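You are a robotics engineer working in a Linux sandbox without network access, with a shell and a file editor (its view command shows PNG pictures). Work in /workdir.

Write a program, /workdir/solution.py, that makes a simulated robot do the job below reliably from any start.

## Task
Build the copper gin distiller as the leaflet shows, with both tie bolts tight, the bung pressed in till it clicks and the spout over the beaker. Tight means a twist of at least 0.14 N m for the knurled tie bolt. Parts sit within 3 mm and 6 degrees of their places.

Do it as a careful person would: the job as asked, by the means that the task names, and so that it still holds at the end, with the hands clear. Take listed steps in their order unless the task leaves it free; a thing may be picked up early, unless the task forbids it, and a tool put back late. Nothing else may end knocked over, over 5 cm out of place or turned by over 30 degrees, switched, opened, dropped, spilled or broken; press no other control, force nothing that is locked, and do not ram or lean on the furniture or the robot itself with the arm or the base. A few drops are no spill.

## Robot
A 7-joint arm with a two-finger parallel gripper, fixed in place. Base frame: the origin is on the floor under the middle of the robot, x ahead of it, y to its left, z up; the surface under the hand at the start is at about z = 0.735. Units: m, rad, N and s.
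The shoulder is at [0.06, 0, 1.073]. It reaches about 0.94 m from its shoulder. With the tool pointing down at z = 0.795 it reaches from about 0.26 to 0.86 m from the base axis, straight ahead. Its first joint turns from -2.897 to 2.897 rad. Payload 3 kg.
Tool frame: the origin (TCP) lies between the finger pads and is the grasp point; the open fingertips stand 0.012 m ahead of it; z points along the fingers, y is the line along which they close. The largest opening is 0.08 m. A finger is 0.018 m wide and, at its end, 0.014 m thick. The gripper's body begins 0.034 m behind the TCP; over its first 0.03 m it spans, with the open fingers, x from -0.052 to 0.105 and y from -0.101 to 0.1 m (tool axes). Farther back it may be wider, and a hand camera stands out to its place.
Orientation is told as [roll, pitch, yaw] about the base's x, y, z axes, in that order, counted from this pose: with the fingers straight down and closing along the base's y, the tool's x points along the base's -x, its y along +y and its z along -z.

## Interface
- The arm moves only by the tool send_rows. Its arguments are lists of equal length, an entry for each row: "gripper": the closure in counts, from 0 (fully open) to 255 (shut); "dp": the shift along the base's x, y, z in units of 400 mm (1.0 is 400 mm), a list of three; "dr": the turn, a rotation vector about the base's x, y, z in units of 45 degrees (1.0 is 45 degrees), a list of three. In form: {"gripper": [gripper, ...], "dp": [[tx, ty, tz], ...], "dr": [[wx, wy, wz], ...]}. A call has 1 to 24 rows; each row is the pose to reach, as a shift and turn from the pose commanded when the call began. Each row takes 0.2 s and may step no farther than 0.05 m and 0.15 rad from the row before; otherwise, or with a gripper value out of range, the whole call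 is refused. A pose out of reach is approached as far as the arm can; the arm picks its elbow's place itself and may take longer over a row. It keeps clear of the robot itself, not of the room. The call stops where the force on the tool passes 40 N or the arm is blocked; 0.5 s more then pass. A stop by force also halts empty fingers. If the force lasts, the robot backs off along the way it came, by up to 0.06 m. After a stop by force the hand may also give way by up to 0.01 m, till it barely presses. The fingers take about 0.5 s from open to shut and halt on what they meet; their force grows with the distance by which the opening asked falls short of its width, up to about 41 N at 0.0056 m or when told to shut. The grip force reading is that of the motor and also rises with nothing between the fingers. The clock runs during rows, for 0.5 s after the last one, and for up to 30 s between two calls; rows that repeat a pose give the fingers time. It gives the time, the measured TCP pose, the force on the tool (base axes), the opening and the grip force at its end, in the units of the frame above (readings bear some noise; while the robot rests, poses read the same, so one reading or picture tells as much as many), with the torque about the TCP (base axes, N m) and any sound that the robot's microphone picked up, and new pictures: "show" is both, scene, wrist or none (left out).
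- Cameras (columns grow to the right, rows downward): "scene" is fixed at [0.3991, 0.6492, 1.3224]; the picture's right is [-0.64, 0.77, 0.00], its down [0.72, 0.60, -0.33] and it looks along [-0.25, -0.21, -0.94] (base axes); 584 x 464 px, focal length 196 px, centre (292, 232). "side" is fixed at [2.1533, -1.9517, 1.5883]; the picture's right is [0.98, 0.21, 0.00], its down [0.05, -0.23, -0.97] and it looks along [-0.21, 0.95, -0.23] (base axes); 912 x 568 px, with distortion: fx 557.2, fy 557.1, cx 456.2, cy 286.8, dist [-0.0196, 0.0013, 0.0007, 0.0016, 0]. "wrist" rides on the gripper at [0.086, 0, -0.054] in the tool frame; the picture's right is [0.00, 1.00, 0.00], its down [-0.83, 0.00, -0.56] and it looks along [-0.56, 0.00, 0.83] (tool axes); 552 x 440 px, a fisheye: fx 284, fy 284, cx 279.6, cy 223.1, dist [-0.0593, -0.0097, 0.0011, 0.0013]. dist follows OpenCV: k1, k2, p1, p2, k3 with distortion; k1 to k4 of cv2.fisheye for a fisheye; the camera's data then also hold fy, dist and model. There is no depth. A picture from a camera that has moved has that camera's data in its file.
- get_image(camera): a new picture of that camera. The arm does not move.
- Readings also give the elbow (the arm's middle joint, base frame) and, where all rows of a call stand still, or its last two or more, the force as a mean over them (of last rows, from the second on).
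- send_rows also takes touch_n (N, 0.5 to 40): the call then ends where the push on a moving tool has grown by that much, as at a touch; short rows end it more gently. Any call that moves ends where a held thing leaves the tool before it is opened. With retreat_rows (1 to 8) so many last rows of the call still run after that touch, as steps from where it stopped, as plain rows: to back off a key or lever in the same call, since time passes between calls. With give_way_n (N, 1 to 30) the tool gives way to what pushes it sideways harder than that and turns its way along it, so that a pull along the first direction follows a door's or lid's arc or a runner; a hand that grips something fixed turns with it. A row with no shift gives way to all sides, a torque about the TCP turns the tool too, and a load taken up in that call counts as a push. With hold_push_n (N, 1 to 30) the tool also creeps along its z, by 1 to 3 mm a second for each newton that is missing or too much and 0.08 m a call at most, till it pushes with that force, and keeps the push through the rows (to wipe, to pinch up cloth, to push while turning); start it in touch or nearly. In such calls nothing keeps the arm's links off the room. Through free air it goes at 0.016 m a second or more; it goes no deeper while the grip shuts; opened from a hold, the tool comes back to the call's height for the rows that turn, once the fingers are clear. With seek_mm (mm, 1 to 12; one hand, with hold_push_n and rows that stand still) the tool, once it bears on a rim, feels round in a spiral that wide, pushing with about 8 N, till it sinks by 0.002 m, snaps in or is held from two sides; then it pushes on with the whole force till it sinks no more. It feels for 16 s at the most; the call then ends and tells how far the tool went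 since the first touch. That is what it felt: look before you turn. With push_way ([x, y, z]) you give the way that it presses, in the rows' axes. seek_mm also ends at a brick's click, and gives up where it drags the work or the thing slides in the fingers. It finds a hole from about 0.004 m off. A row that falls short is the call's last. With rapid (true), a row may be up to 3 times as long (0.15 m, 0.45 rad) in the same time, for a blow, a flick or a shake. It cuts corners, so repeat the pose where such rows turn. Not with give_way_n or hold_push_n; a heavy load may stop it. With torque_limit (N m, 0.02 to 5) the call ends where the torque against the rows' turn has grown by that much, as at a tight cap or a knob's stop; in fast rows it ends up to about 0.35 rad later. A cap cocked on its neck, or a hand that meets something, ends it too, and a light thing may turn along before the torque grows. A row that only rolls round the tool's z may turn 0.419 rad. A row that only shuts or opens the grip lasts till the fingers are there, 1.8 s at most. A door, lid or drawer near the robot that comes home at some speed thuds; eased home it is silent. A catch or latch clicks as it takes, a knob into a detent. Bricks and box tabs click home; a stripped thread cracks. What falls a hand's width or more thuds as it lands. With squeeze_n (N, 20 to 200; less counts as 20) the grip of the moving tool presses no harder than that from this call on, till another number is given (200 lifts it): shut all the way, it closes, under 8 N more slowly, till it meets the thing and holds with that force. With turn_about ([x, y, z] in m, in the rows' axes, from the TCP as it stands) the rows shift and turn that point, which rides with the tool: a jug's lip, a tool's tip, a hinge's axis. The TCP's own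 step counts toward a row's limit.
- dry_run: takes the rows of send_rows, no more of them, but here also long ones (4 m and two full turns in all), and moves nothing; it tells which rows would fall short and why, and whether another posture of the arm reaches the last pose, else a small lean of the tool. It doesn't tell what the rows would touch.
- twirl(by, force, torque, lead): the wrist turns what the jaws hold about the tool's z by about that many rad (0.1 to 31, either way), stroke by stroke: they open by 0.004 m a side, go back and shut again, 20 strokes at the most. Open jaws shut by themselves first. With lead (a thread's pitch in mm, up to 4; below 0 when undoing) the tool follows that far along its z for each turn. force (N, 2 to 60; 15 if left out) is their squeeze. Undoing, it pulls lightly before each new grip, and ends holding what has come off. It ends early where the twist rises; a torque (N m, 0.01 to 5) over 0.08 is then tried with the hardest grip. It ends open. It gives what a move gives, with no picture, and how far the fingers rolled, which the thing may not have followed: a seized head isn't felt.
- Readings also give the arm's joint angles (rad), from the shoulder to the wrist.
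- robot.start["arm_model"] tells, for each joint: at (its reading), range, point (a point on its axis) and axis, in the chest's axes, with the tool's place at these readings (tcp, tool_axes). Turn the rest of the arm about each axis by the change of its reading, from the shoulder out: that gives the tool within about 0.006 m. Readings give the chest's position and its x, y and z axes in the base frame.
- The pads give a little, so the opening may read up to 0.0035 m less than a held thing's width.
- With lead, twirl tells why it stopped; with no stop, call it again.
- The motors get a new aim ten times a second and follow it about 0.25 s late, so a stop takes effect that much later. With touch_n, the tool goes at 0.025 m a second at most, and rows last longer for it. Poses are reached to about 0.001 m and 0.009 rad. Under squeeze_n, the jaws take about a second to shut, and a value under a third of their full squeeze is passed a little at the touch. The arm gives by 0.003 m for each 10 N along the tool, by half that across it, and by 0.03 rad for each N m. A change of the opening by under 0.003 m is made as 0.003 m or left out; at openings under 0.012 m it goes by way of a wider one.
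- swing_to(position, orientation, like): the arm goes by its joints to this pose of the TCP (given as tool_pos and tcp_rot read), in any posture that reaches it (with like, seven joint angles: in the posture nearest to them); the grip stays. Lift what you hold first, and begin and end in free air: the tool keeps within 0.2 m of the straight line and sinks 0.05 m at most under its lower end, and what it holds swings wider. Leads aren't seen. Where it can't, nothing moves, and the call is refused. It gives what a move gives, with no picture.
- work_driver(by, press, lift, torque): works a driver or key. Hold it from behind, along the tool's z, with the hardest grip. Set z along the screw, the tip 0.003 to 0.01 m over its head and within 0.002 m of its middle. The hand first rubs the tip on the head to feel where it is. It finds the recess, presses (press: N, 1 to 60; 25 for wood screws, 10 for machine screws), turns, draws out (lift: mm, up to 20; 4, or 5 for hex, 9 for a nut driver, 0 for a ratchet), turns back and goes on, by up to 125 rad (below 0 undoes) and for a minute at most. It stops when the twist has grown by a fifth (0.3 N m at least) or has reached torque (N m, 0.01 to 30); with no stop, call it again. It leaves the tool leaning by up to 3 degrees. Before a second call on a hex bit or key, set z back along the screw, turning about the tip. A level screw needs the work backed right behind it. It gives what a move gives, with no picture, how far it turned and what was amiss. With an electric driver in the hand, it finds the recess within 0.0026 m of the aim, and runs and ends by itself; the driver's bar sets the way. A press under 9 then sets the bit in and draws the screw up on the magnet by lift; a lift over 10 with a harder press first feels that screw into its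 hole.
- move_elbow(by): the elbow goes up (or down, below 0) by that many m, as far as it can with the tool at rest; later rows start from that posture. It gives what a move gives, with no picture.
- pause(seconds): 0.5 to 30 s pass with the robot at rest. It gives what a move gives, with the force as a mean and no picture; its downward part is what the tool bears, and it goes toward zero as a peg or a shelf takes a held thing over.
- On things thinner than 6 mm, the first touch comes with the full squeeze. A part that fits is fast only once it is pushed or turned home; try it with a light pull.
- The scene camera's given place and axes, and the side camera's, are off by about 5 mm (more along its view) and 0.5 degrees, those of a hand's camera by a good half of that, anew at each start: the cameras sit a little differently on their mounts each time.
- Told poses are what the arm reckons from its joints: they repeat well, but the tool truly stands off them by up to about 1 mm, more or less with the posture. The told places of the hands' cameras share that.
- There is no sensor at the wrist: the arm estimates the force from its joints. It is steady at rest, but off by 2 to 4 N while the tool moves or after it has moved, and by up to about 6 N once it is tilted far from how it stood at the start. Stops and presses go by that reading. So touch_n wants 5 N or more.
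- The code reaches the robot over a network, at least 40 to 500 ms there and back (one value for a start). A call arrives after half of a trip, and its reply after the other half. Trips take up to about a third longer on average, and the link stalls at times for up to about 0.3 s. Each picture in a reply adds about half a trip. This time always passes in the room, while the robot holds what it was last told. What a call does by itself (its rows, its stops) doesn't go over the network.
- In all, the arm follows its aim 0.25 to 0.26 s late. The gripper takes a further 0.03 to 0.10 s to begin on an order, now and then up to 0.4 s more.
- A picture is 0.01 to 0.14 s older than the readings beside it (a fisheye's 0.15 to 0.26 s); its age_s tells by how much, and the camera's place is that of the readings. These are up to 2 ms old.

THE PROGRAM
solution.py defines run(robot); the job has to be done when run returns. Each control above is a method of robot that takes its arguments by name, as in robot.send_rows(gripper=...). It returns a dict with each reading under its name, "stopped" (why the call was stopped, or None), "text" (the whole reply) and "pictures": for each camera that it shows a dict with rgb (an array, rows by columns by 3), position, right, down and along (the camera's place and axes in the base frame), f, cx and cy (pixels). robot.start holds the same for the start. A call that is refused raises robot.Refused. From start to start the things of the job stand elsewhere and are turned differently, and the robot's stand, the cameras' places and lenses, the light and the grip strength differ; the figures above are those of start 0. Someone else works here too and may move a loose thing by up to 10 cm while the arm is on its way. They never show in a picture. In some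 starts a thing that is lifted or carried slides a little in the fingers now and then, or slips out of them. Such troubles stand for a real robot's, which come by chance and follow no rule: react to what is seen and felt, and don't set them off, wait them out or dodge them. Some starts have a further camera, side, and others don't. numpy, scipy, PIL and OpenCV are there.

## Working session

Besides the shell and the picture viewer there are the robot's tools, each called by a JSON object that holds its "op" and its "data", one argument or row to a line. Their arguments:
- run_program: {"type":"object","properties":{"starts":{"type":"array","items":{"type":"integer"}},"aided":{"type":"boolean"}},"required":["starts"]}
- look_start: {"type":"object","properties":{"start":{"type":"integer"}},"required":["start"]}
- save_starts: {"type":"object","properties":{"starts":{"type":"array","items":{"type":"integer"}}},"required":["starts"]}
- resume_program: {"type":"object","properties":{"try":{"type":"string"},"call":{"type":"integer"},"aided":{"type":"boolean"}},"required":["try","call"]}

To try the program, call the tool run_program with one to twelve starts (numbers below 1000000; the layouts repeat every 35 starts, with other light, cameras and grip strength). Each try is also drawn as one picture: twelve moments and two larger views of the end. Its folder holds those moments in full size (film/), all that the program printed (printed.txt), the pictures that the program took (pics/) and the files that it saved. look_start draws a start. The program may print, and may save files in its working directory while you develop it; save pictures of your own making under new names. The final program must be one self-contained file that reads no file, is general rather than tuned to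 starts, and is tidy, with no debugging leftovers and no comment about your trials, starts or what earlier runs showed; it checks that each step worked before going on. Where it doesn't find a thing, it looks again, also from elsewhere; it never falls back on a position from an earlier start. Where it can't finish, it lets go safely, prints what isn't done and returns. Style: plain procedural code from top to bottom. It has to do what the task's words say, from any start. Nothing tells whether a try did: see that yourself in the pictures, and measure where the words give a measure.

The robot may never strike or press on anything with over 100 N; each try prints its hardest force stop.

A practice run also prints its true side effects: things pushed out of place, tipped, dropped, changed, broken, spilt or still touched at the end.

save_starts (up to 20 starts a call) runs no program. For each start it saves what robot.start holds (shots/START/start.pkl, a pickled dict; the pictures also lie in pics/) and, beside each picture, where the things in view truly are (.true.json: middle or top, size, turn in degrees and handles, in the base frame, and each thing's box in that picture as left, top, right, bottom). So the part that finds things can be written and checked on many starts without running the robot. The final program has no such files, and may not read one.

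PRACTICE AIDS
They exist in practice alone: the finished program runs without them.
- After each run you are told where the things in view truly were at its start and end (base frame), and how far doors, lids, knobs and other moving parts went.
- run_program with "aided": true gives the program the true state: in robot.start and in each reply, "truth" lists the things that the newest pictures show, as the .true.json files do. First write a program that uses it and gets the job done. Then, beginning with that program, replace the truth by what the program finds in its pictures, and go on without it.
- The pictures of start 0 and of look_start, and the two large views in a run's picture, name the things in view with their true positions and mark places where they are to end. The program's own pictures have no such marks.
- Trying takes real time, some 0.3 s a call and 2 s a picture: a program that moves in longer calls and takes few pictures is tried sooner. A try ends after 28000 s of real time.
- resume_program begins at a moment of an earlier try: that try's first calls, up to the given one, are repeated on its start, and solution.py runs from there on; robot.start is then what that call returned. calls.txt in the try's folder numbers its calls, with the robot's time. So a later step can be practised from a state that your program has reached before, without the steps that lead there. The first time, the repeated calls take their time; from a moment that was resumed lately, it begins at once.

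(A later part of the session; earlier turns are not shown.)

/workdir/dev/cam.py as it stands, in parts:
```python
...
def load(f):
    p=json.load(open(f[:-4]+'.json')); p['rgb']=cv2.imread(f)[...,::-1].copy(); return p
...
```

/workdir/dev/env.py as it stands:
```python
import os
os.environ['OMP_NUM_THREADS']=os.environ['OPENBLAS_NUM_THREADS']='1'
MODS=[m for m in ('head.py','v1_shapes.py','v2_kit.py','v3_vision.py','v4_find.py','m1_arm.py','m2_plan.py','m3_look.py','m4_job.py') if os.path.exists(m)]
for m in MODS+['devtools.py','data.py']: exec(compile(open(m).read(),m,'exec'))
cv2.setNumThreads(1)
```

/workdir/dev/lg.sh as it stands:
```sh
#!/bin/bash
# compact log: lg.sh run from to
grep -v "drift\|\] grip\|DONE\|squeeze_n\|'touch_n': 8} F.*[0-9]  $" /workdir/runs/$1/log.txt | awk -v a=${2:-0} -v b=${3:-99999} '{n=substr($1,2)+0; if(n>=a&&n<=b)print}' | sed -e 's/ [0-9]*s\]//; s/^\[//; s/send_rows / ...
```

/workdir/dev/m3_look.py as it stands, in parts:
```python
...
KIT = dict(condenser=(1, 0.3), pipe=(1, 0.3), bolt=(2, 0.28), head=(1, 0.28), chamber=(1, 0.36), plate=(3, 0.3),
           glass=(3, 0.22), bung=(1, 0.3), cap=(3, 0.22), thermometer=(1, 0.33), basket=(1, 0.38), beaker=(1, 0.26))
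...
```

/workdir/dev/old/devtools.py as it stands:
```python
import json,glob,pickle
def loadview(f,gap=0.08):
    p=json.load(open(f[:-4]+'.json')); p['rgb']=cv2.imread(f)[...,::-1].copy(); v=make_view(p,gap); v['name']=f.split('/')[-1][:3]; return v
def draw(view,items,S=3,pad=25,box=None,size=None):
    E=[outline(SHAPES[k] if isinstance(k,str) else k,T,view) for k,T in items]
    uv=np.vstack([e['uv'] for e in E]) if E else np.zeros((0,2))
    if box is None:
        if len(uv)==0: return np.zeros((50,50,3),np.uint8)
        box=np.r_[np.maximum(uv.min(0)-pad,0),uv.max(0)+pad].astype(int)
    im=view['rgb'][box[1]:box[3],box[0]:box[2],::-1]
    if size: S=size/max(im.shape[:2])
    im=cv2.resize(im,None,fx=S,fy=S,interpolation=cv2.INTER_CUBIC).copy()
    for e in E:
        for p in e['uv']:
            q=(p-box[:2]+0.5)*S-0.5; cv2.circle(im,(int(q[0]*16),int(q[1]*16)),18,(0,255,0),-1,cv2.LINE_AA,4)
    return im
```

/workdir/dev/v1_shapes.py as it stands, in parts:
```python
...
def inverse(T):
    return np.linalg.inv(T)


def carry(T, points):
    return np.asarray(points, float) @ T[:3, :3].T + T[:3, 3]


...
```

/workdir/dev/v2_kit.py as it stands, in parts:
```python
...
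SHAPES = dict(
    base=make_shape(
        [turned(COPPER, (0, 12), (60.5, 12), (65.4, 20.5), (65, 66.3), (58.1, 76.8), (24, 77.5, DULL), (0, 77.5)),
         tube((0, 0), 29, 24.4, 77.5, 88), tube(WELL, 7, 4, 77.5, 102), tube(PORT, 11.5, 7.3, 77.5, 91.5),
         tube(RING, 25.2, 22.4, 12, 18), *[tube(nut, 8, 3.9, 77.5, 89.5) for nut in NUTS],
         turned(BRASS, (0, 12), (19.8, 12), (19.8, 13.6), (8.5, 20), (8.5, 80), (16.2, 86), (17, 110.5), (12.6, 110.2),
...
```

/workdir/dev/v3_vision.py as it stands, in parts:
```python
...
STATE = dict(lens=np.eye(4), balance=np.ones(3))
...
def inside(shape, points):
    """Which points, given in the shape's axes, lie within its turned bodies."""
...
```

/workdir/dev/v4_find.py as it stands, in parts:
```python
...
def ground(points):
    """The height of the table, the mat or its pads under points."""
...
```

```bash
cd /workdir/dev; cat devtools.py data.py ed.py x1.py; ls ../runs; ls ../shots | head -50 | tr '\n' ' '; ls ../shots/0 ../shots/0/pics; ./lg.sh 012_start3 0 400 | head -150
```

```text
import json,glob,pickle,time
from mont import mont
np.set_printoptions(suppress=True,linewidth=170)
def loadview(f,gap=0.08):
    p=json.load(open(f[:-4]+'.json')); p['rgb']=cv2.imread(f)[...,::-1].copy(); v=make_view(p,gap); v['name']=f.split('/')[-1][:3]; v['raw']=p['rgb']; return v
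def draw(view,items,S=3,pad=25,box=None,size=None):
    E=[]
    for k,T in items:
        X=carry(T,outline(SHAPES[k],carry(inverse(T),camera(view)[:3,3]))[:,:3]); E.append(project(view,X[in_sight(view,X)]))
    uv=np.vstack(E) if E else np.zeros((0,2))
    if box is None:
        if len(uv)==0: return np.zeros((50,50,3),np.uint8)
        box=np.r_[np.maximum(uv.min(0)-pad,0),uv.max(0)+pad].astype(int)
    box=np.array(box)
    im=view['raw'][box[1]:box[3],box[0]:box[2],::-1]
    if size: S=size/max(im.shape[:2])
    im=cv2.resize(im,None,fx=S,fy=S,interpolation=cv2.INTER_CUBIC).copy()
    for p in uv:
        q=(p-box[:2]+0.5)*S-0.5; cv2.circle(im,(int(q[0]*16),int(q[1]*16)),14 if S>1.5 else 6,(0,255,0),-1,cv2.LINE_AA,4)
    return im
class Run:
    def __init__(s,name):
        s.dir=f'../runs/{name}'; d=pickle.load(open(s.dir+'/rec.pkl','rb')); s.rec=d['rec']; s.truth=d['truth']
        s.files=sorted(glob.glob(s.dir+'/pics/*_wrist.png'),key=lambda f:int(f.split('/')[-1].split('_')[0]))[1:]
        s.calls=[int(l.split()[0]) for l in open(s.dir+'/calls.txt') if 'get_image' in l]
        s.calls=s.calls[len(s.calls)-len(s.files):]
    def view(s,call,gap=0.08): 
        v=loadview(s.files[s.calls.index(call)],gap); v['call']=call; return v
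    def load(s,r):
        if 'state' in r: STATE.update(r['state']); ARM.update(r['arm'])
        else: STATE.update(lens=r['lens'],balance=r['balance'],mat=r['mat'],tool=r['tool'],gap=r['gap'])
        THINGS[:]=[dict(t) for t in r['things']]
        if 'state' not in r: return s.view(r['call'],r['gap'])
    def at(s,call): return s.load([r for r in s.rec if r['call']==call and 'state' not in r][-1])
NAME={'bubble plate':'plate','bubble cap':'cap','sight glass':'glass','botanical chamber':'chamber','botanical basket':'basket','distiller head':'head','condenser':'condenser','swan neck pipe':'pipe','dial thermometer':'thermometer','receiving beaker':'beaker','knurled tie bolt':'bolt','filler bung':'bung'}
def dataset(s,run='008'):
    d=pickle.load(open(f'../runs/{run}_start{s}/data.pkl','rb'))
    fs=sorted(glob.glob(f'../runs/{run}_start{s}/pics/*_wrist.png'))[1:]
    V={'over':[],'calib':[],'survey':[]}
    for f,(tag,p,q) in zip(fs,d['views']):
        v=loadview(f); assert np.allclose(v['told'][:3,3],p['position'],atol=1e-3); V[tag].append(v)
    d.update(V); tr={}
    for t in d['truth']:
        t['kind']=NAME[t['name']]
        if not any(u['kind']==t['kind'] and np.linalg.norm(np.subtract(u['centre'],t['centre']))<0.01 for u in tr.values()): tr[len(tr)]=t
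    d['truth']=list(tr.values())
    return d
def truepose(t):
    T=pose([*t['centre'][:2],t['foot_top_z'][0]],turn_z(np.radians(t['yaw'])))
    if t['kind']=='condenser': T=T@pose([0,0.0116,0])
    return T
def sub(f,old,new,n=1):
    s=open(f).read()
    assert s.count(old)>=1,(f,old)
    assert n!=1 or s.count(old)==1,(f,'many',old)
    open(f,'w').write(s.replace(old,new))
def put(f,name,text):
    """replace top-level function name by text (or append)"""
    import re
    s=open(f).read(); m=re.search(rf'^def {name}\(',s,re.M)
    text=text.strip('\n')+'\n'
    if not m: s=s.rstrip('\n')+'\n\n\n'+text
    else:
        e=re.search(r'\n\n\n(?=\S)',s[m.start():])
        s=s[:m.start()]+text+(s[m.start()+e.start()+1:] if e else '')
    open(f,'w').write(s)
def drop(f,name):
    import re
    s=open(f).read(); m=re.search(rf'^def {name}\(',s,re.M); e=re.search(r'\n\n\n(?=\S)',s[m.start():])
    open(f,'w').write(s[:m.start()]+s[m.start()+e.end():] if e else s[:m.start()].rstrip('\n')+'\n')
def _run(robot):
    set_jaws(robot,0.032)
    bolt=min([t for t in built() if t['kind']=='bolt'],key=lambda t:t['T'][0,3])
    report(tighten(robot,bolt))
002_start1
004_start4
005_start4
006_start12
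007_start0
007_start1
007_start3
007_start7
008_start0
008_start1
008_start10
008_start11
008_start2
008_start3
008_start4
008_start5
008_start6
008_start7
008_start8
008_start9
009_start0
009_start3
010_start0
010_start3
010_start5
011_start0
011_start3
011_start5
012_start0
012_start3
012_start5
013_start3
014_start3
015_start3
016_start3
017_start3
0 1 10 11 12 13 14 15 16 17 18 19 2 20 21 22 23 24 25 26 27 28 29 3 30 31 32 33 34 4 5 6 7 8 9 ../shots/0:
pics
start.pkl

../shots/0/pics:
000_scene.json
000_scene.png
000_scene.true.json
000_side.json
000_side.png
000_side.true.json
000_wrist.json
000_wrist.png
000_wrist.true.json
53 stock 44s condenser 0.48 [478.5,-137.1,0.1] tilt 0.3; pipe 0.63 [304.9,-125.1,-0.4] tilt 0.0; bolt 0.51 [400.2,50.1,-0.6] tilt 1.1; bolt 0.48 [460.
53 survey []
57 confirm beaker True 0.58 d [0.1,0.4,-0.1] [198.8,-133.2,0.3] tilt 0.0
60 confirm beaker True 0.59 d [-0.1,0.1,-0.1] [198.7,-133.3,0.2] tilt 0.0
67 hold beaker 0.55 d [0.0,0.3,-0.3] rot [-0.1,-0.1,-0.0]
67 still d [-0.0,0.2,-0.3]
69 hold beaker 0.58 d [0.1,-0.0,0.2] rot [-0.1,-0.1,-0.0]
69 still d [0.2,0.0,0.2]
71 {'touch_n': 6} F [-1.3,1.3,4.8] gap 0.0409 
71 beaker short -0.0002
74 still d [0.1,-0.1,-0.3] beaker [125.0,-52.4,14.0] tilt 0.0
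74 beaker placed 0.6249 [125.0,-52.4,14.0] tilt 0.0 free 0.6496 [124.9,-52.4,13.9] tilt 0.1
81 confirm thermometer True 0.78 d [-0.0,-2.8,-4.3] [549.5,-5.2,-12.8] tilt 8.1
84 confirm thermometer True 0.63 d [-0.1,1.1,1.2] [545.5,-5.6,-11.7] tilt 0.6
91 hold thermometer 0.7 d [0.4,-0.1,4.1] rot [-0.1,0.4,-0.0]
91 still d [-0.3,-0.0,0.4]
93 hold thermometer 0.66 d [-0.1,-0.0,-0.0] rot [0.0,0.0,0.0]
93 still d [0.1,-0.0,0.2]
95 {'touch_n': 6} F [3.1,1.4,1.5] gap 0.0287 
95 thermometer short -0.0017
98 still d [-0.2,0.1,-0.1] thermometer [-39.8,-26.9,78.0] tilt 0.0
98 thermometer placed 0.8232 [-39.8,-26.9,78.0] tilt 0.0 free 0.8574 [-39.7,-27.1,77.8] tilt 0.4
102 confirm bung True 0.79 d [-0.7,0.2,0.4] [-103.1,-225.8,-0.1] tilt 0.0
105 confirm bung True 0.82 d [-0.1,0.2,-0.5] [-103.3,-225.9,-0.5] tilt 0.0
112 hold bung 0.74 d [-0.2,0.1,-0.5] rot [-0.0,0.5,-0.0]
112 still d [0.2,0.1,-0.1]
114 hold bung 0.73 d [0.3,0.0,-0.1] rot [0.0,-0.3,0.0]
114 still d [0.0,0.0,-0.3]
116 {'touch_n': 6} F [-0.1,0.7,4.5] gap 0.0227 
116 bung short 0.0083
119 still d [0.0,0.1,0.1] bung [-39.8,27.7,88.1] tilt 0.0
119 bung placed 0.7002 [-39.8,27.7,88.1] tilt 0.0 free 0.7972 [-39.8,27.4,87.6] tilt 2.4
125 {'touch_n': 20} F [0.6,1.3,1.8] gap 0.0 stopped in row 13
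125 bung 0.0047 None
127 {'touch_n': 28} F [-1.5,0.3,5.0] gap 0.0 {'heard': 'snap'} stopped in row 17
127 bung 0.0 snap
132 confirm plate True 0.72 d [0.0,0.3,-0.0] [-144.8,-54.5,7.3] tilt 0.4
135 confirm plate True 0.68 d [-0.0,0.1,0.0] [-144.9,-54.5,7.3] tilt 0.2
141 hold plate 0.59 d [0.2,0.1,-0.0] rot [-0.0,0.3,-0.0]
141 still d [0.1,0.1,-0.1]
143 hold plate 0.47 d [-0.1,0.1,0.2] rot [-0.0,-0.2,-0.0]
143 still d [0.1,0.0,-0.2]
145 {'touch_n': 6} F [0.9,2.3,5.1] gap 0.0109 
145 plate short 0.0008
148 still d [0.1,0.1,0.2] plate [-0.0,0.7,84.3] tilt 0.0
148 plate placed 0.5457 [-0.0,0.7,84.3] tilt 0.0 free 0.5778 [-0.2,0.6,84.9] tilt 0.5
153 confirm cap True 0.85 d [0.2,0.4,-0.3] [-216.6,-51.7,0.3] tilt 0.0
156 confirm cap True 0.8 d [0.0,0.1,-0.0] [-216.6,-51.7,0.2] tilt 0.0
163 hold cap 0.57 d [-0.1,0.1,-0.0] rot [-0.0,-0.3,0.0]
163 still d [-0.0,-0.1,-0.0] plate [-0.0,0.8,84.4] tilt 0.0
165 hold cap 0.48 d [0.4,-0.1,0.2] rot [0.0,0.1,0.0]
165 still d [-0.3,0.2,0.2] plate [-0.2,0.5,84.4] tilt 0.0
167 {'touch_n': 6} F [0.3,-1.4,2.4] gap 0.021 stopped in row 11
167 cap short -0.0001
170 still d [0.0,-0.1,0.0] cap [-0.4,0.2,97.4] tilt 0.0
170 cap placed 0.5181 [-0.4,0.2,97.4] tilt 0.0 free 0.5451 [-0.4,0.2,97.6] tilt 0.5
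174 confirm glass True 0.86 d [-0.1,0.4,-0.3] [-284.5,-52.9,0.2] tilt 0.0
177 confirm glass True 0.68 d [0.3,0.0,-0.1] [-284.6,-52.6,0.1] tilt 0.0
183 hold glass 0.69 d [0.5,0.0,-0.4] rot [-0.0,-0.1,0.0]
183 still d [0.1,-0.1,-0.1] plate [-0.1,0.5,84.4] tilt 0.0
185 hold glass 0.73 d [0.5,-0.1,0.4] rot [0.0,0.0,-0.0]
185 still d [-0.0,0.2,-0.1] plate [-0.1,0.5,84.4] tilt 0.0
187 {'touch_n': 6} F [0.5,2.0,2.6] gap 0.0549 stopped in row 5
187 glass short 0.0007
190 still d [-0.0,-0.4,-0.0] glass [0.5,0.3,93.5] tilt 0.0
190 glass placed 0.665 [0.5,0.3,93.5] tilt 0.0 free 0.7535 [0.3,0.2,94.3] tilt 0.2
197 confirm plate True 0.72 d [-0.1,0.2,0.4] [-144.8,35.0,7.2] tilt 0.3
200 confirm plate True 0.64 d [0.1,-0.0,0.2] [-144.8,35.0,7.5] tilt 0.1
207 hold plate 0.65 d [-0.0,0.0,0.3] rot [-0.0,0.1,0.0]
207 still d [0.0,-0.2,0.2] glass [0.6,0.4,93.5] tilt 0.0
209 hold plate 0.65 d [0.1,0.2,0.0] rot [-0.0,0.0,0.0]
209 still d [0.2,0.1,0.2] glass [0.5,0.3,93.6] tilt 0.0
211 {'touch_n': 6} F [0.6,2.0,2.4] gap 0.0109 
211 plate short -0.0003
214 still d [-0.3,0.2,-0.1] plate [0.1,-0.3,117.7] tilt 0.0
214 plate placed 0.5445 [0.1,-0.3,117.7] tilt 0.0 free 0.5795 [0.2,0.1,117.8] tilt 0.0
220 confirm cap True 0.81 d [-0.0,0.4,0.2] [-224.7,-145.0,0.1] tilt 0.0
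223 confirm cap True 0.77 d [-0.0,-0.0,0.3] [-224.7,-145.1,0.4] tilt 0.0
229 hold cap 0.55 d [-0.2,-0.0,0.0] rot [0.0,-0.2,0.0]
229 still d [0.0,-0.1,0.4] plate [0.4,-0.1,117.7] tilt 0.0
231 hold cap 0.51 d [0.3,0.1,0.3] rot [-0.0,0.5,-0.0]
231 still d [-0.1,0.1,0.4] plate [0.1,-0.3,117.7] tilt 0.0
233 {'touch_n': 6} F [1.1,0.6,1.4] gap 0.021 
233 cap short -0.0006
236 still d [-0.1,-0.1,-0.1] cap [0.1,-0.2,130.6] tilt 0.0
236 cap placed 0.5751 [0.1,-0.2,130.6] tilt 0.0 free 0.6015 [0.3,-0.2,130.4] tilt 0.4
240 confirm glass True 0.84 d [-0.1,0.1,0.0] [-304.4,-145.0,-0.4] tilt 0.0
243 confirm glass True 0.65 d [0.5,0.3,-0.1] [-304.7,-144.5,-0.5] tilt 0.0
250 hold glass 0.72 d [0.6,-0.1,-0.2] rot [-0.0,-0.1,-0.0]
250 still d [0.0,-0.1,0.0] plate [0.2,-0.1,117.7] tilt 0.0
252 hold glass 0.73 d [0.3,0.1,0.3] rot [-0.0,-0.0,0.0]
252 still d [-0.1,-0.0,-0.1] plate [0.0,-0.2,117.7] tilt 0.0
254 {'touch_n': 6} F [-0.6,1.1,3.7] gap 0.0549 
254 glass short -0.0005
257 still d [-0.1,0.0,-0.1] glass [-0.3,-0.2,126.5] tilt 0.0
257 glass placed 0.6441 [-0.3,-0.2,126.5] tilt 0.0 free 0.6705 [-0.4,-0.3,126.5] tilt 0.3
262 confirm plate True 0.82 d [-0.3,0.1,-0.3] [-285.7,-250.3,-2.4] tilt 19.6
265 confirm plate True 0.6 d [-0.1,0.1,0.2] [-285.7,-250.5,-2.3] tilt 19.3
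271 hold plate 0.63 d [0.2,-0.1,0.7] rot [0.0,0.4,0.0]
271 still d [0.1,-0.3,0.1] glass [-0.5,-0.1,126.5] tilt 0.0
273 hold plate 0.65 d [0.2,0.3,0.1] rot [-0.1,1.6,-0.0]
273 still d [0.1,0.3,0.2] glass [-0.5,-0.0,126.5] tilt 0.0
275 {'touch_n': 6} F [1.1,2.0,1.3] gap 0.0105 stopped in row 6
275 plate short -0.0001
278 still d [-0.1,-0.2,0.1] plate [-0.3,0.1,150.6] tilt 0.0
278 plate placed 0.6256 [-0.3,0.1,150.6] tilt 0.0 free 0.6527 [-0.1,0.4,150.0] tilt 0.2
283 confirm cap True 0.84 d [-0.1,0.3,-0.2] [-326.0,18.4,-0.8] tilt 0.0
286 confirm cap True 0.71 d [0.0,-0.2,0.4] [-325.8,18.5,-0.4] tilt 0.0
293 hold cap 0.59 d [-0.1,0.1,0.2] rot [-0.0,-0.5,-0.0]
293 still d [0.3,-0.1,-0.3] plate [0.1,0.6,150.5] tilt 0.0
295 hold cap 0.5 d [0.1,0.0,0.1] rot [0.0,0.1,-0.0]
295 still d [-0.1,-0.1,-0.2] plate [-0.0,0.4,150.5] tilt 0.0
297 {'touch_n': 6} F [0.5,1.3,4.0] gap 0.0213 
297 cap short -0.0003
300 still d [0.0,0.1,-0.3] cap [0.2,0.9,163.5] tilt 0.0
300 cap placed 0.5917 [0.2,0.9,163.5] tilt 0.0 free 0.65 [0.3,1.4,165.1] tilt 3.4
304 confirm glass True 0.69 d [0.1,-0.9,0.1] [-393.5,-17.4,-0.7] tilt 16.7
307 confirm glass True 0.61 d [-0.2,0.1,-0.1] [-393.6,-17.6,-0.8] tilt 16.7
313 hold glass 0.67 d [-1.0,0.5,1.3] rot [-0.1,0.4,-0.3]
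313 still d [0.3,0.1,-0.2] plate [-0.3,0.5,150.6] tilt 0.0
315 hold glass 0.7 d [0.5,-0.1,-0.3] rot [-0.0,0.2,0.0]
315 still d [-0.2,0.2,-0.0] plate [-0.3,0.5,150.6] tilt 0.0
317 {'touch_n': 6} F [-1.1,0.5,2.9] gap 0.0532 
317 glass short -0.0001
320 still d [0.1,-0.1,0.1] glass [-0.2,0.2,159.6] tilt 0.0
320 glass placed 0.6112 [-0.2,0.2,159.6] tilt 0.0 free 0.6388 [0.0,-0.1,159.8] tilt 0.2
325 confirm chamber True 0.8 d [0.1,0.5,0.2] [268.8,116.7,-8.5] tilt 0.0
328 confirm chamber True 0.83 d [-0.2,0.1,-0.1] [268.7,116.6,-8.5] tilt 0.0
334 hold chamber 0.69 d [-0.1,0.1,-0.2] rot [-0.1,-0.6,-0.0]
334 still d [-0.2,-0.2,0.4] glass [-0.3,0.2,159.6] tilt 0.0
336 hold chamber 0.75 d [-0.2,0.0,-0.3] rot [-0.0,-0.1,-0.0]
336 still d [-0.1,0.1,0.5] glass [-0.4,0.1,159.6] tilt 0.0
338 {'touch_n': 6} F [1.3,2.5,3.0] gap 0.0574 
338 chamber short -0.0001
341 still d [0.2,-0.0,0.2] chamber [-0.4,0.1,183.7] tilt 0.0
341 chamber placed 0.5986 [-0.4,0.1,183.7] tilt 0.0 free 0.6882 [-0.2,0.3,183.0] tilt 0.2
346 confirm basket True 0.63 d [-0.4,0.6,0.3] [30.5,-149.1,0.2] tilt 0.0
348 {'touch_n': 8} F [0.6,1.1,0.2] gap 0.0546 stopped in row 2
356 stock 0s basket 0.53 [31.1,-148.8,-0.3] tilt 0.0; MISSING []
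360 {} F [-0.4,2.0,1.9] gap 0.0546 stopped in row 5: the force on the tool passed its limit at 45 N (the readings are from after the stop)
360 travel False 0.3s
360 File "solution.py",line 1190,in run do_step(robot,'basket',[chamber],(0,0,8),32) File "solution.py",line 1166,in do_step if take(robot,thing,grip)
360 END cpu 109.656448799
```

View /workdir/start0/pics/000_scene.png

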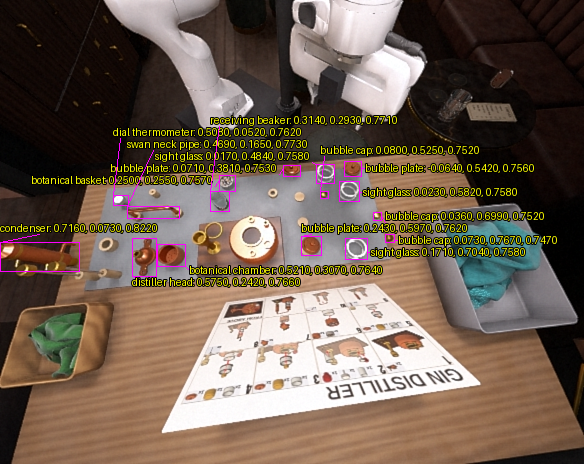

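```bash
cd /workdir/dev; cat > tmp.py <<'E'
exec(open('env.py').read())
for n in ('012_start0','012_start3','012_start5','011_start0','011_start3','011_start5'):
    rec=pickle.load(open(f'../runs/{n}/rec.pkl','rb'))['rec']
    r=[r for r in rec if r['tag']=='state']
    r=r[0] if r else rec[0]
    if 'state' in r: STATE.update(r['state'])
    else: STATE['mat']=r['mat']
    th=r['things']; out=[]
    for t in th:
        if t['kind'] not in KIT: continue
        kind,T=t['kind'],t['T']
        points,size=carry(T,SHAPES[kind]['hull']),len(SHAPES[kind]['hull'])
        g=np.mean(points[:,2]<ground(points)-0.003); s={}
        for o in th:
            if o is t: continue
            b=inverse(o['T'])@T
            v=inside(SHAPES[o['kind']],carry(b,SHAPES[kind]['hull'])).mean()+inside(SHAPES[kind],carry(inverse(b),SHAPES[o['kind']]['hull'])).sum()/size
            if v>0.01: s[o['kind']]=round(v,2)
        if g>0.02 or s: out.append((kind,np.round((inverse(STATE['mat'])@T)[:3,3]*1000).tolist(),round(g,2),s))
    print(n,out)
E
python tmp.py; ./lg.sh 013_start3 341 999 | head -120
```

```text
012_start0 [('basket', [438.0, -44.0, -5.0], np.float64(0.19), {'holders': np.float64(0.52)})]
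012_start3 [('head', [393.0, -19.0, 0.0], np.float64(0.0), {'holders': np.float64(0.02)}), ('plate', [-145.0, 35.0, 6.0], np.float64(0.0), {'holders': np.float64(0.12)})]
012_start5 [('basket', [438.0, -43.0, -6.0], np.float64(0.21), {'holders': np.float64(0.51)})]
011_start0 [('basket', [439.0, -40.0, -7.0], np.float64(0.25), {'holders': np.float64(0.51)})]
011_start3 [('head', [393.0, -19.0, 1.0], np.float64(0.0), {'holders': np.float64(0.02)}), ('plate', [-145.0, 35.0, 6.0], np.float64(0.0), {'holders': np.float64(0.15)})]
011_start5 [('basket', [438.0, -43.0, -5.0], np.float64(0.2), {'holders': np.float64(0.52)})]
341 survey []
346 confirm basket True 0.65 d [-0.4,0.3,-0.0] [30.8,-149.1,-0.1] tilt 0.0
349 confirm basket True 0.6 d [-0.4,0.2,-0.1] [30.6,-149.5,-0.1] tilt 0.0
356 hold basket 0.6 d [-2.4,0.0,0.8] rot [-0.4,-3.3,-0.1]
356 still d [0.2,-0.2,0.1] chamber [-0.5,-0.1,183.6] tilt 0.0
358 hold basket 0.58 d [-0.0,0.0,0.1] rot [0.0,-0.3,-0.0]
358 still d [-0.1,0.1,-0.1] chamber [-0.6,-0.1,183.6] tilt 0.0
360 {'touch_n': 6} F [-0.9,1.3,2.5] gap 0.0416 
360 basket short 0.0116
363 still d [-0.2,0.0,0.2] basket [-1.3,-0.8,191.5] tilt 0.0
363 basket placed 0.5129 [-1.3,-0.8,191.5] tilt 0.0 free 0.5566 [-1.4,-1.4,191.5] tilt 0.2
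367 confirm head True 0.69 d [-0.1,0.1,-0.2] [392.9,-19.2,-0.8] tilt 0.0
370 confirm head True 0.57 d [-0.1,0.0,0.1] [392.9,-19.3,-0.7] tilt 0.0
376 hold head 0.54 d [-1.1,0.1,2.1] rot [-1.0,0.9,1.6]
376 still d [-0.1,0.0,0.2] chamber [-1.0,-0.2,183.6] tilt 0.0
378 hold head 0.58 d [0.2,-0.1,0.5] rot [-0.0,-0.2,0.1]
378 still d [-0.1,-0.2,-0.1] chamber [-1.1,-0.4,183.6] tilt 0.0
380 {'touch_n': 6} F [0.8,1.6,2.5] gap 0.0196 
380 head short -0.0004
383 still d [-0.0,-0.0,0.0] head [-0.5,0.5,219.5] tilt 0.0
383 head placed 0.5932 [-0.5,0.5,219.5] tilt 0.0 free 0.6138 [-0.4,0.6,219.1] tilt 0.1
387 confirm bolt True 0.43 d [-0.1,0.0,0.5] [460.0,49.8,-0.9] tilt 1.0
390 confirm bolt True 0.43 d [-0.1,0.2,0.0] [460.0,49.9,-0.9] tilt 1.1
396 hold bolt 0.51 d [1.0,-0.7,-0.2] rot [0.3,-0.0,-0.1]
396 still d [0.3,-0.3,0.0] head [-0.4,0.3,219.5] tilt 0.0
398 hold bolt 0.5 d [1.3,0.2,-0.2] rot [-0.0,0.9,-0.0]
398 still d [-0.0,0.1,-0.0] head [-0.4,0.0,219.5] tilt 0.0
400 {'touch_n': 6} F [1.0,1.5,0.0] gap 0.0213 
400 bolt short 0.1403
401 hold bolt 0.46 d [-1.3,0.1,-0.0] rot [0.1,-1.1,0.2]
401 still d [-0.0,0.2,-0.0] head [-0.3,0.1,219.5] tilt 0.0
403 hold bolt 0.36 d [1.1,0.1,0.2] rot [-0.1,0.7,-0.1]
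403 still d [-0.2,0.1,-0.3] head [-0.4,0.0,219.5] tilt 0.0
405 hold bolt 0.33 d [-0.1,0.0,-0.1] rot [0.0,0.0,0.0]
405 still d [-0.2,0.2,-0.2] head [-0.4,0.1,219.5] tilt 0.0
407 {'touch_n': 6} F [-2.8,1.1,1.7] gap 0.0213 stopped in row 5
407 bolt short 0.009
410 still d [0.6,0.0,0.1] bolt [-0.3,-47.2,86.0] tilt 0.2
410 bolt placed 0.3675 [-0.3,-47.2,86.0] tilt 0.2 free 0.4535 [-0.4,-47.2,86.5] tilt 0.1
415 confirm bolt True 0.41 d [-0.2,-0.2,0.3] [400.6,49.2,-0.9] tilt 1.0
418 confirm bolt True 0.4 d [-0.2,0.2,0.6] [400.6,49.4,-0.2] tilt 1.1
426 hold bolt 0.42 d [5.7,0.1,-0.8] rot [-0.1,2.5,0.0]
426 still d [0.1,0.3,-0.0] head [-0.3,-0.1,219.6] tilt 0.0
428 hold bolt 0.46 d [-4.4,0.2,0.3] rot [-0.0,-2.4,-0.3]
428 still d [0.2,-0.2,-0.1] head [-0.2,-0.1,219.6] tilt 0.0
430 {'touch_n': 6} F [1.7,1.9,-0.4] gap 0.0217 
430 bolt short 0.1394
431 hold bolt 0.44 d [-2.0,-0.1,0.5] rot [0.2,-1.7,0.1]
431 still d [-0.0,0.1,0.0] head [-0.2,-0.2,219.6] tilt 0.0
433 hold bolt 0.35 d [-6.3,0.5,0.7] rot [-0.2,-4.2,-0.1]
433 still d [0.2,-0.1,-0.0] head [-0.2,-0.2,219.5] tilt 0.0
435 hold bolt 0.28 d [2.5,-0.6,-0.9] rot [0.2,1.0,-0.1]
435 still d [0.3,-0.0,-0.3] head [-0.2,0.3,219.5] tilt 0.0
437 {'touch_n': 6} F [0.1,0.8,2.8] gap 0.0213 stopped in row 5
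437 bolt short 0.0098
440 still d [-0.5,0.3,-0.0] bolt [0.4,46.8,86.8] tilt 0.2
440 bolt placed 0.3982 [0.4,46.8,86.8] tilt 0.2 free 0.4175 [0.2,46.7,87.3] tilt 0.3
445 confirm condenser True 0.53 d [-0.1,0.9,0.8] [478.2,-137.8,0.7] tilt 0.3
448 confirm condenser True 0.58 d [-0.0,-0.1,-0.3] [478.4,-137.9,0.5] tilt 0.4
450 {} F [0.7,1.2,0.8] gap 0.0 stopped in row 4: the held thing left the tool
458 stock 2s condenser 0.57 [478.0,-138.5,-0.2] tilt 0.2; MISSING []
462 confirm condenser True 0.51 d [0.1,0.0,0.0] [477.9,-138.6,-0.2] tilt 0.2
465 confirm condenser True 0.57 d [-0.0,0.0,-0.1] [478.0,-138.7,-0.3] tilt 0.2
472 hold condenser 0.59 d [-0.0,-0.3,0.1] rot [0.1,-0.0,-0.3]
472 still d [-0.2,-0.5,-0.1]
474 hold condenser 0.58 d [0.3,0.1,-0.2] rot [-0.1,-0.0,-0.4]
474 still d [-0.2,0.3,-0.1]
476 {'touch_n': 6} F [1.6,-0.2,3.1] gap 0.0206 
476 condenser short 0.0002
479 still d [0.3,-0.2,-0.1] condenser [125.2,-0.1,89.2] tilt 0.0
479 condenser placed 0.5226 [125.2,-0.1,89.2] tilt 0.0 free 0.5593 [125.5,0.0,89.5] tilt 0.3
484 confirm pipe True 0.8 d [-0.1,-0.6,0.3] [305.5,-125.8,-0.1] tilt 0.0
487 confirm pipe True 0.79 d [0.0,1.2,-0.3] [304.4,-125.8,-0.4] tilt 0.0
494 hold pipe 0.7 d [0.2,0.2,0.0] rot [-0.0,0.3,0.1]
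494 still d [-0.1,-0.4,0.1] head [-0.5,0.5,219.5] tilt 0.0 condenser [125.1,-0.3,89.2] tilt 0.0
496 hold pipe 0.67 d [0.4,-0.3,-0.0] rot [0.6,0.4,-0.0]
496 still d [-0.3,-0.0,0.2] head [-0.6,0.7,219.5] tilt 0.0 condenser [125.0,-0.5,89.2] tilt 0.0
498 {'touch_n': 6} F [1.1,0.5,1.3] gap 0.0109 
498 pipe short -0.0012
501 still d [-0.1,-0.1,0.1] pipe [62.1,-0.1,250.5] tilt 0.0
501 pipe placed 0.5862 [62.1,-0.1,250.5] tilt 0.0 free 0.6633 [63.5,-1.7,247.4] tilt 3.5
501 END cpu 28.30497832
```

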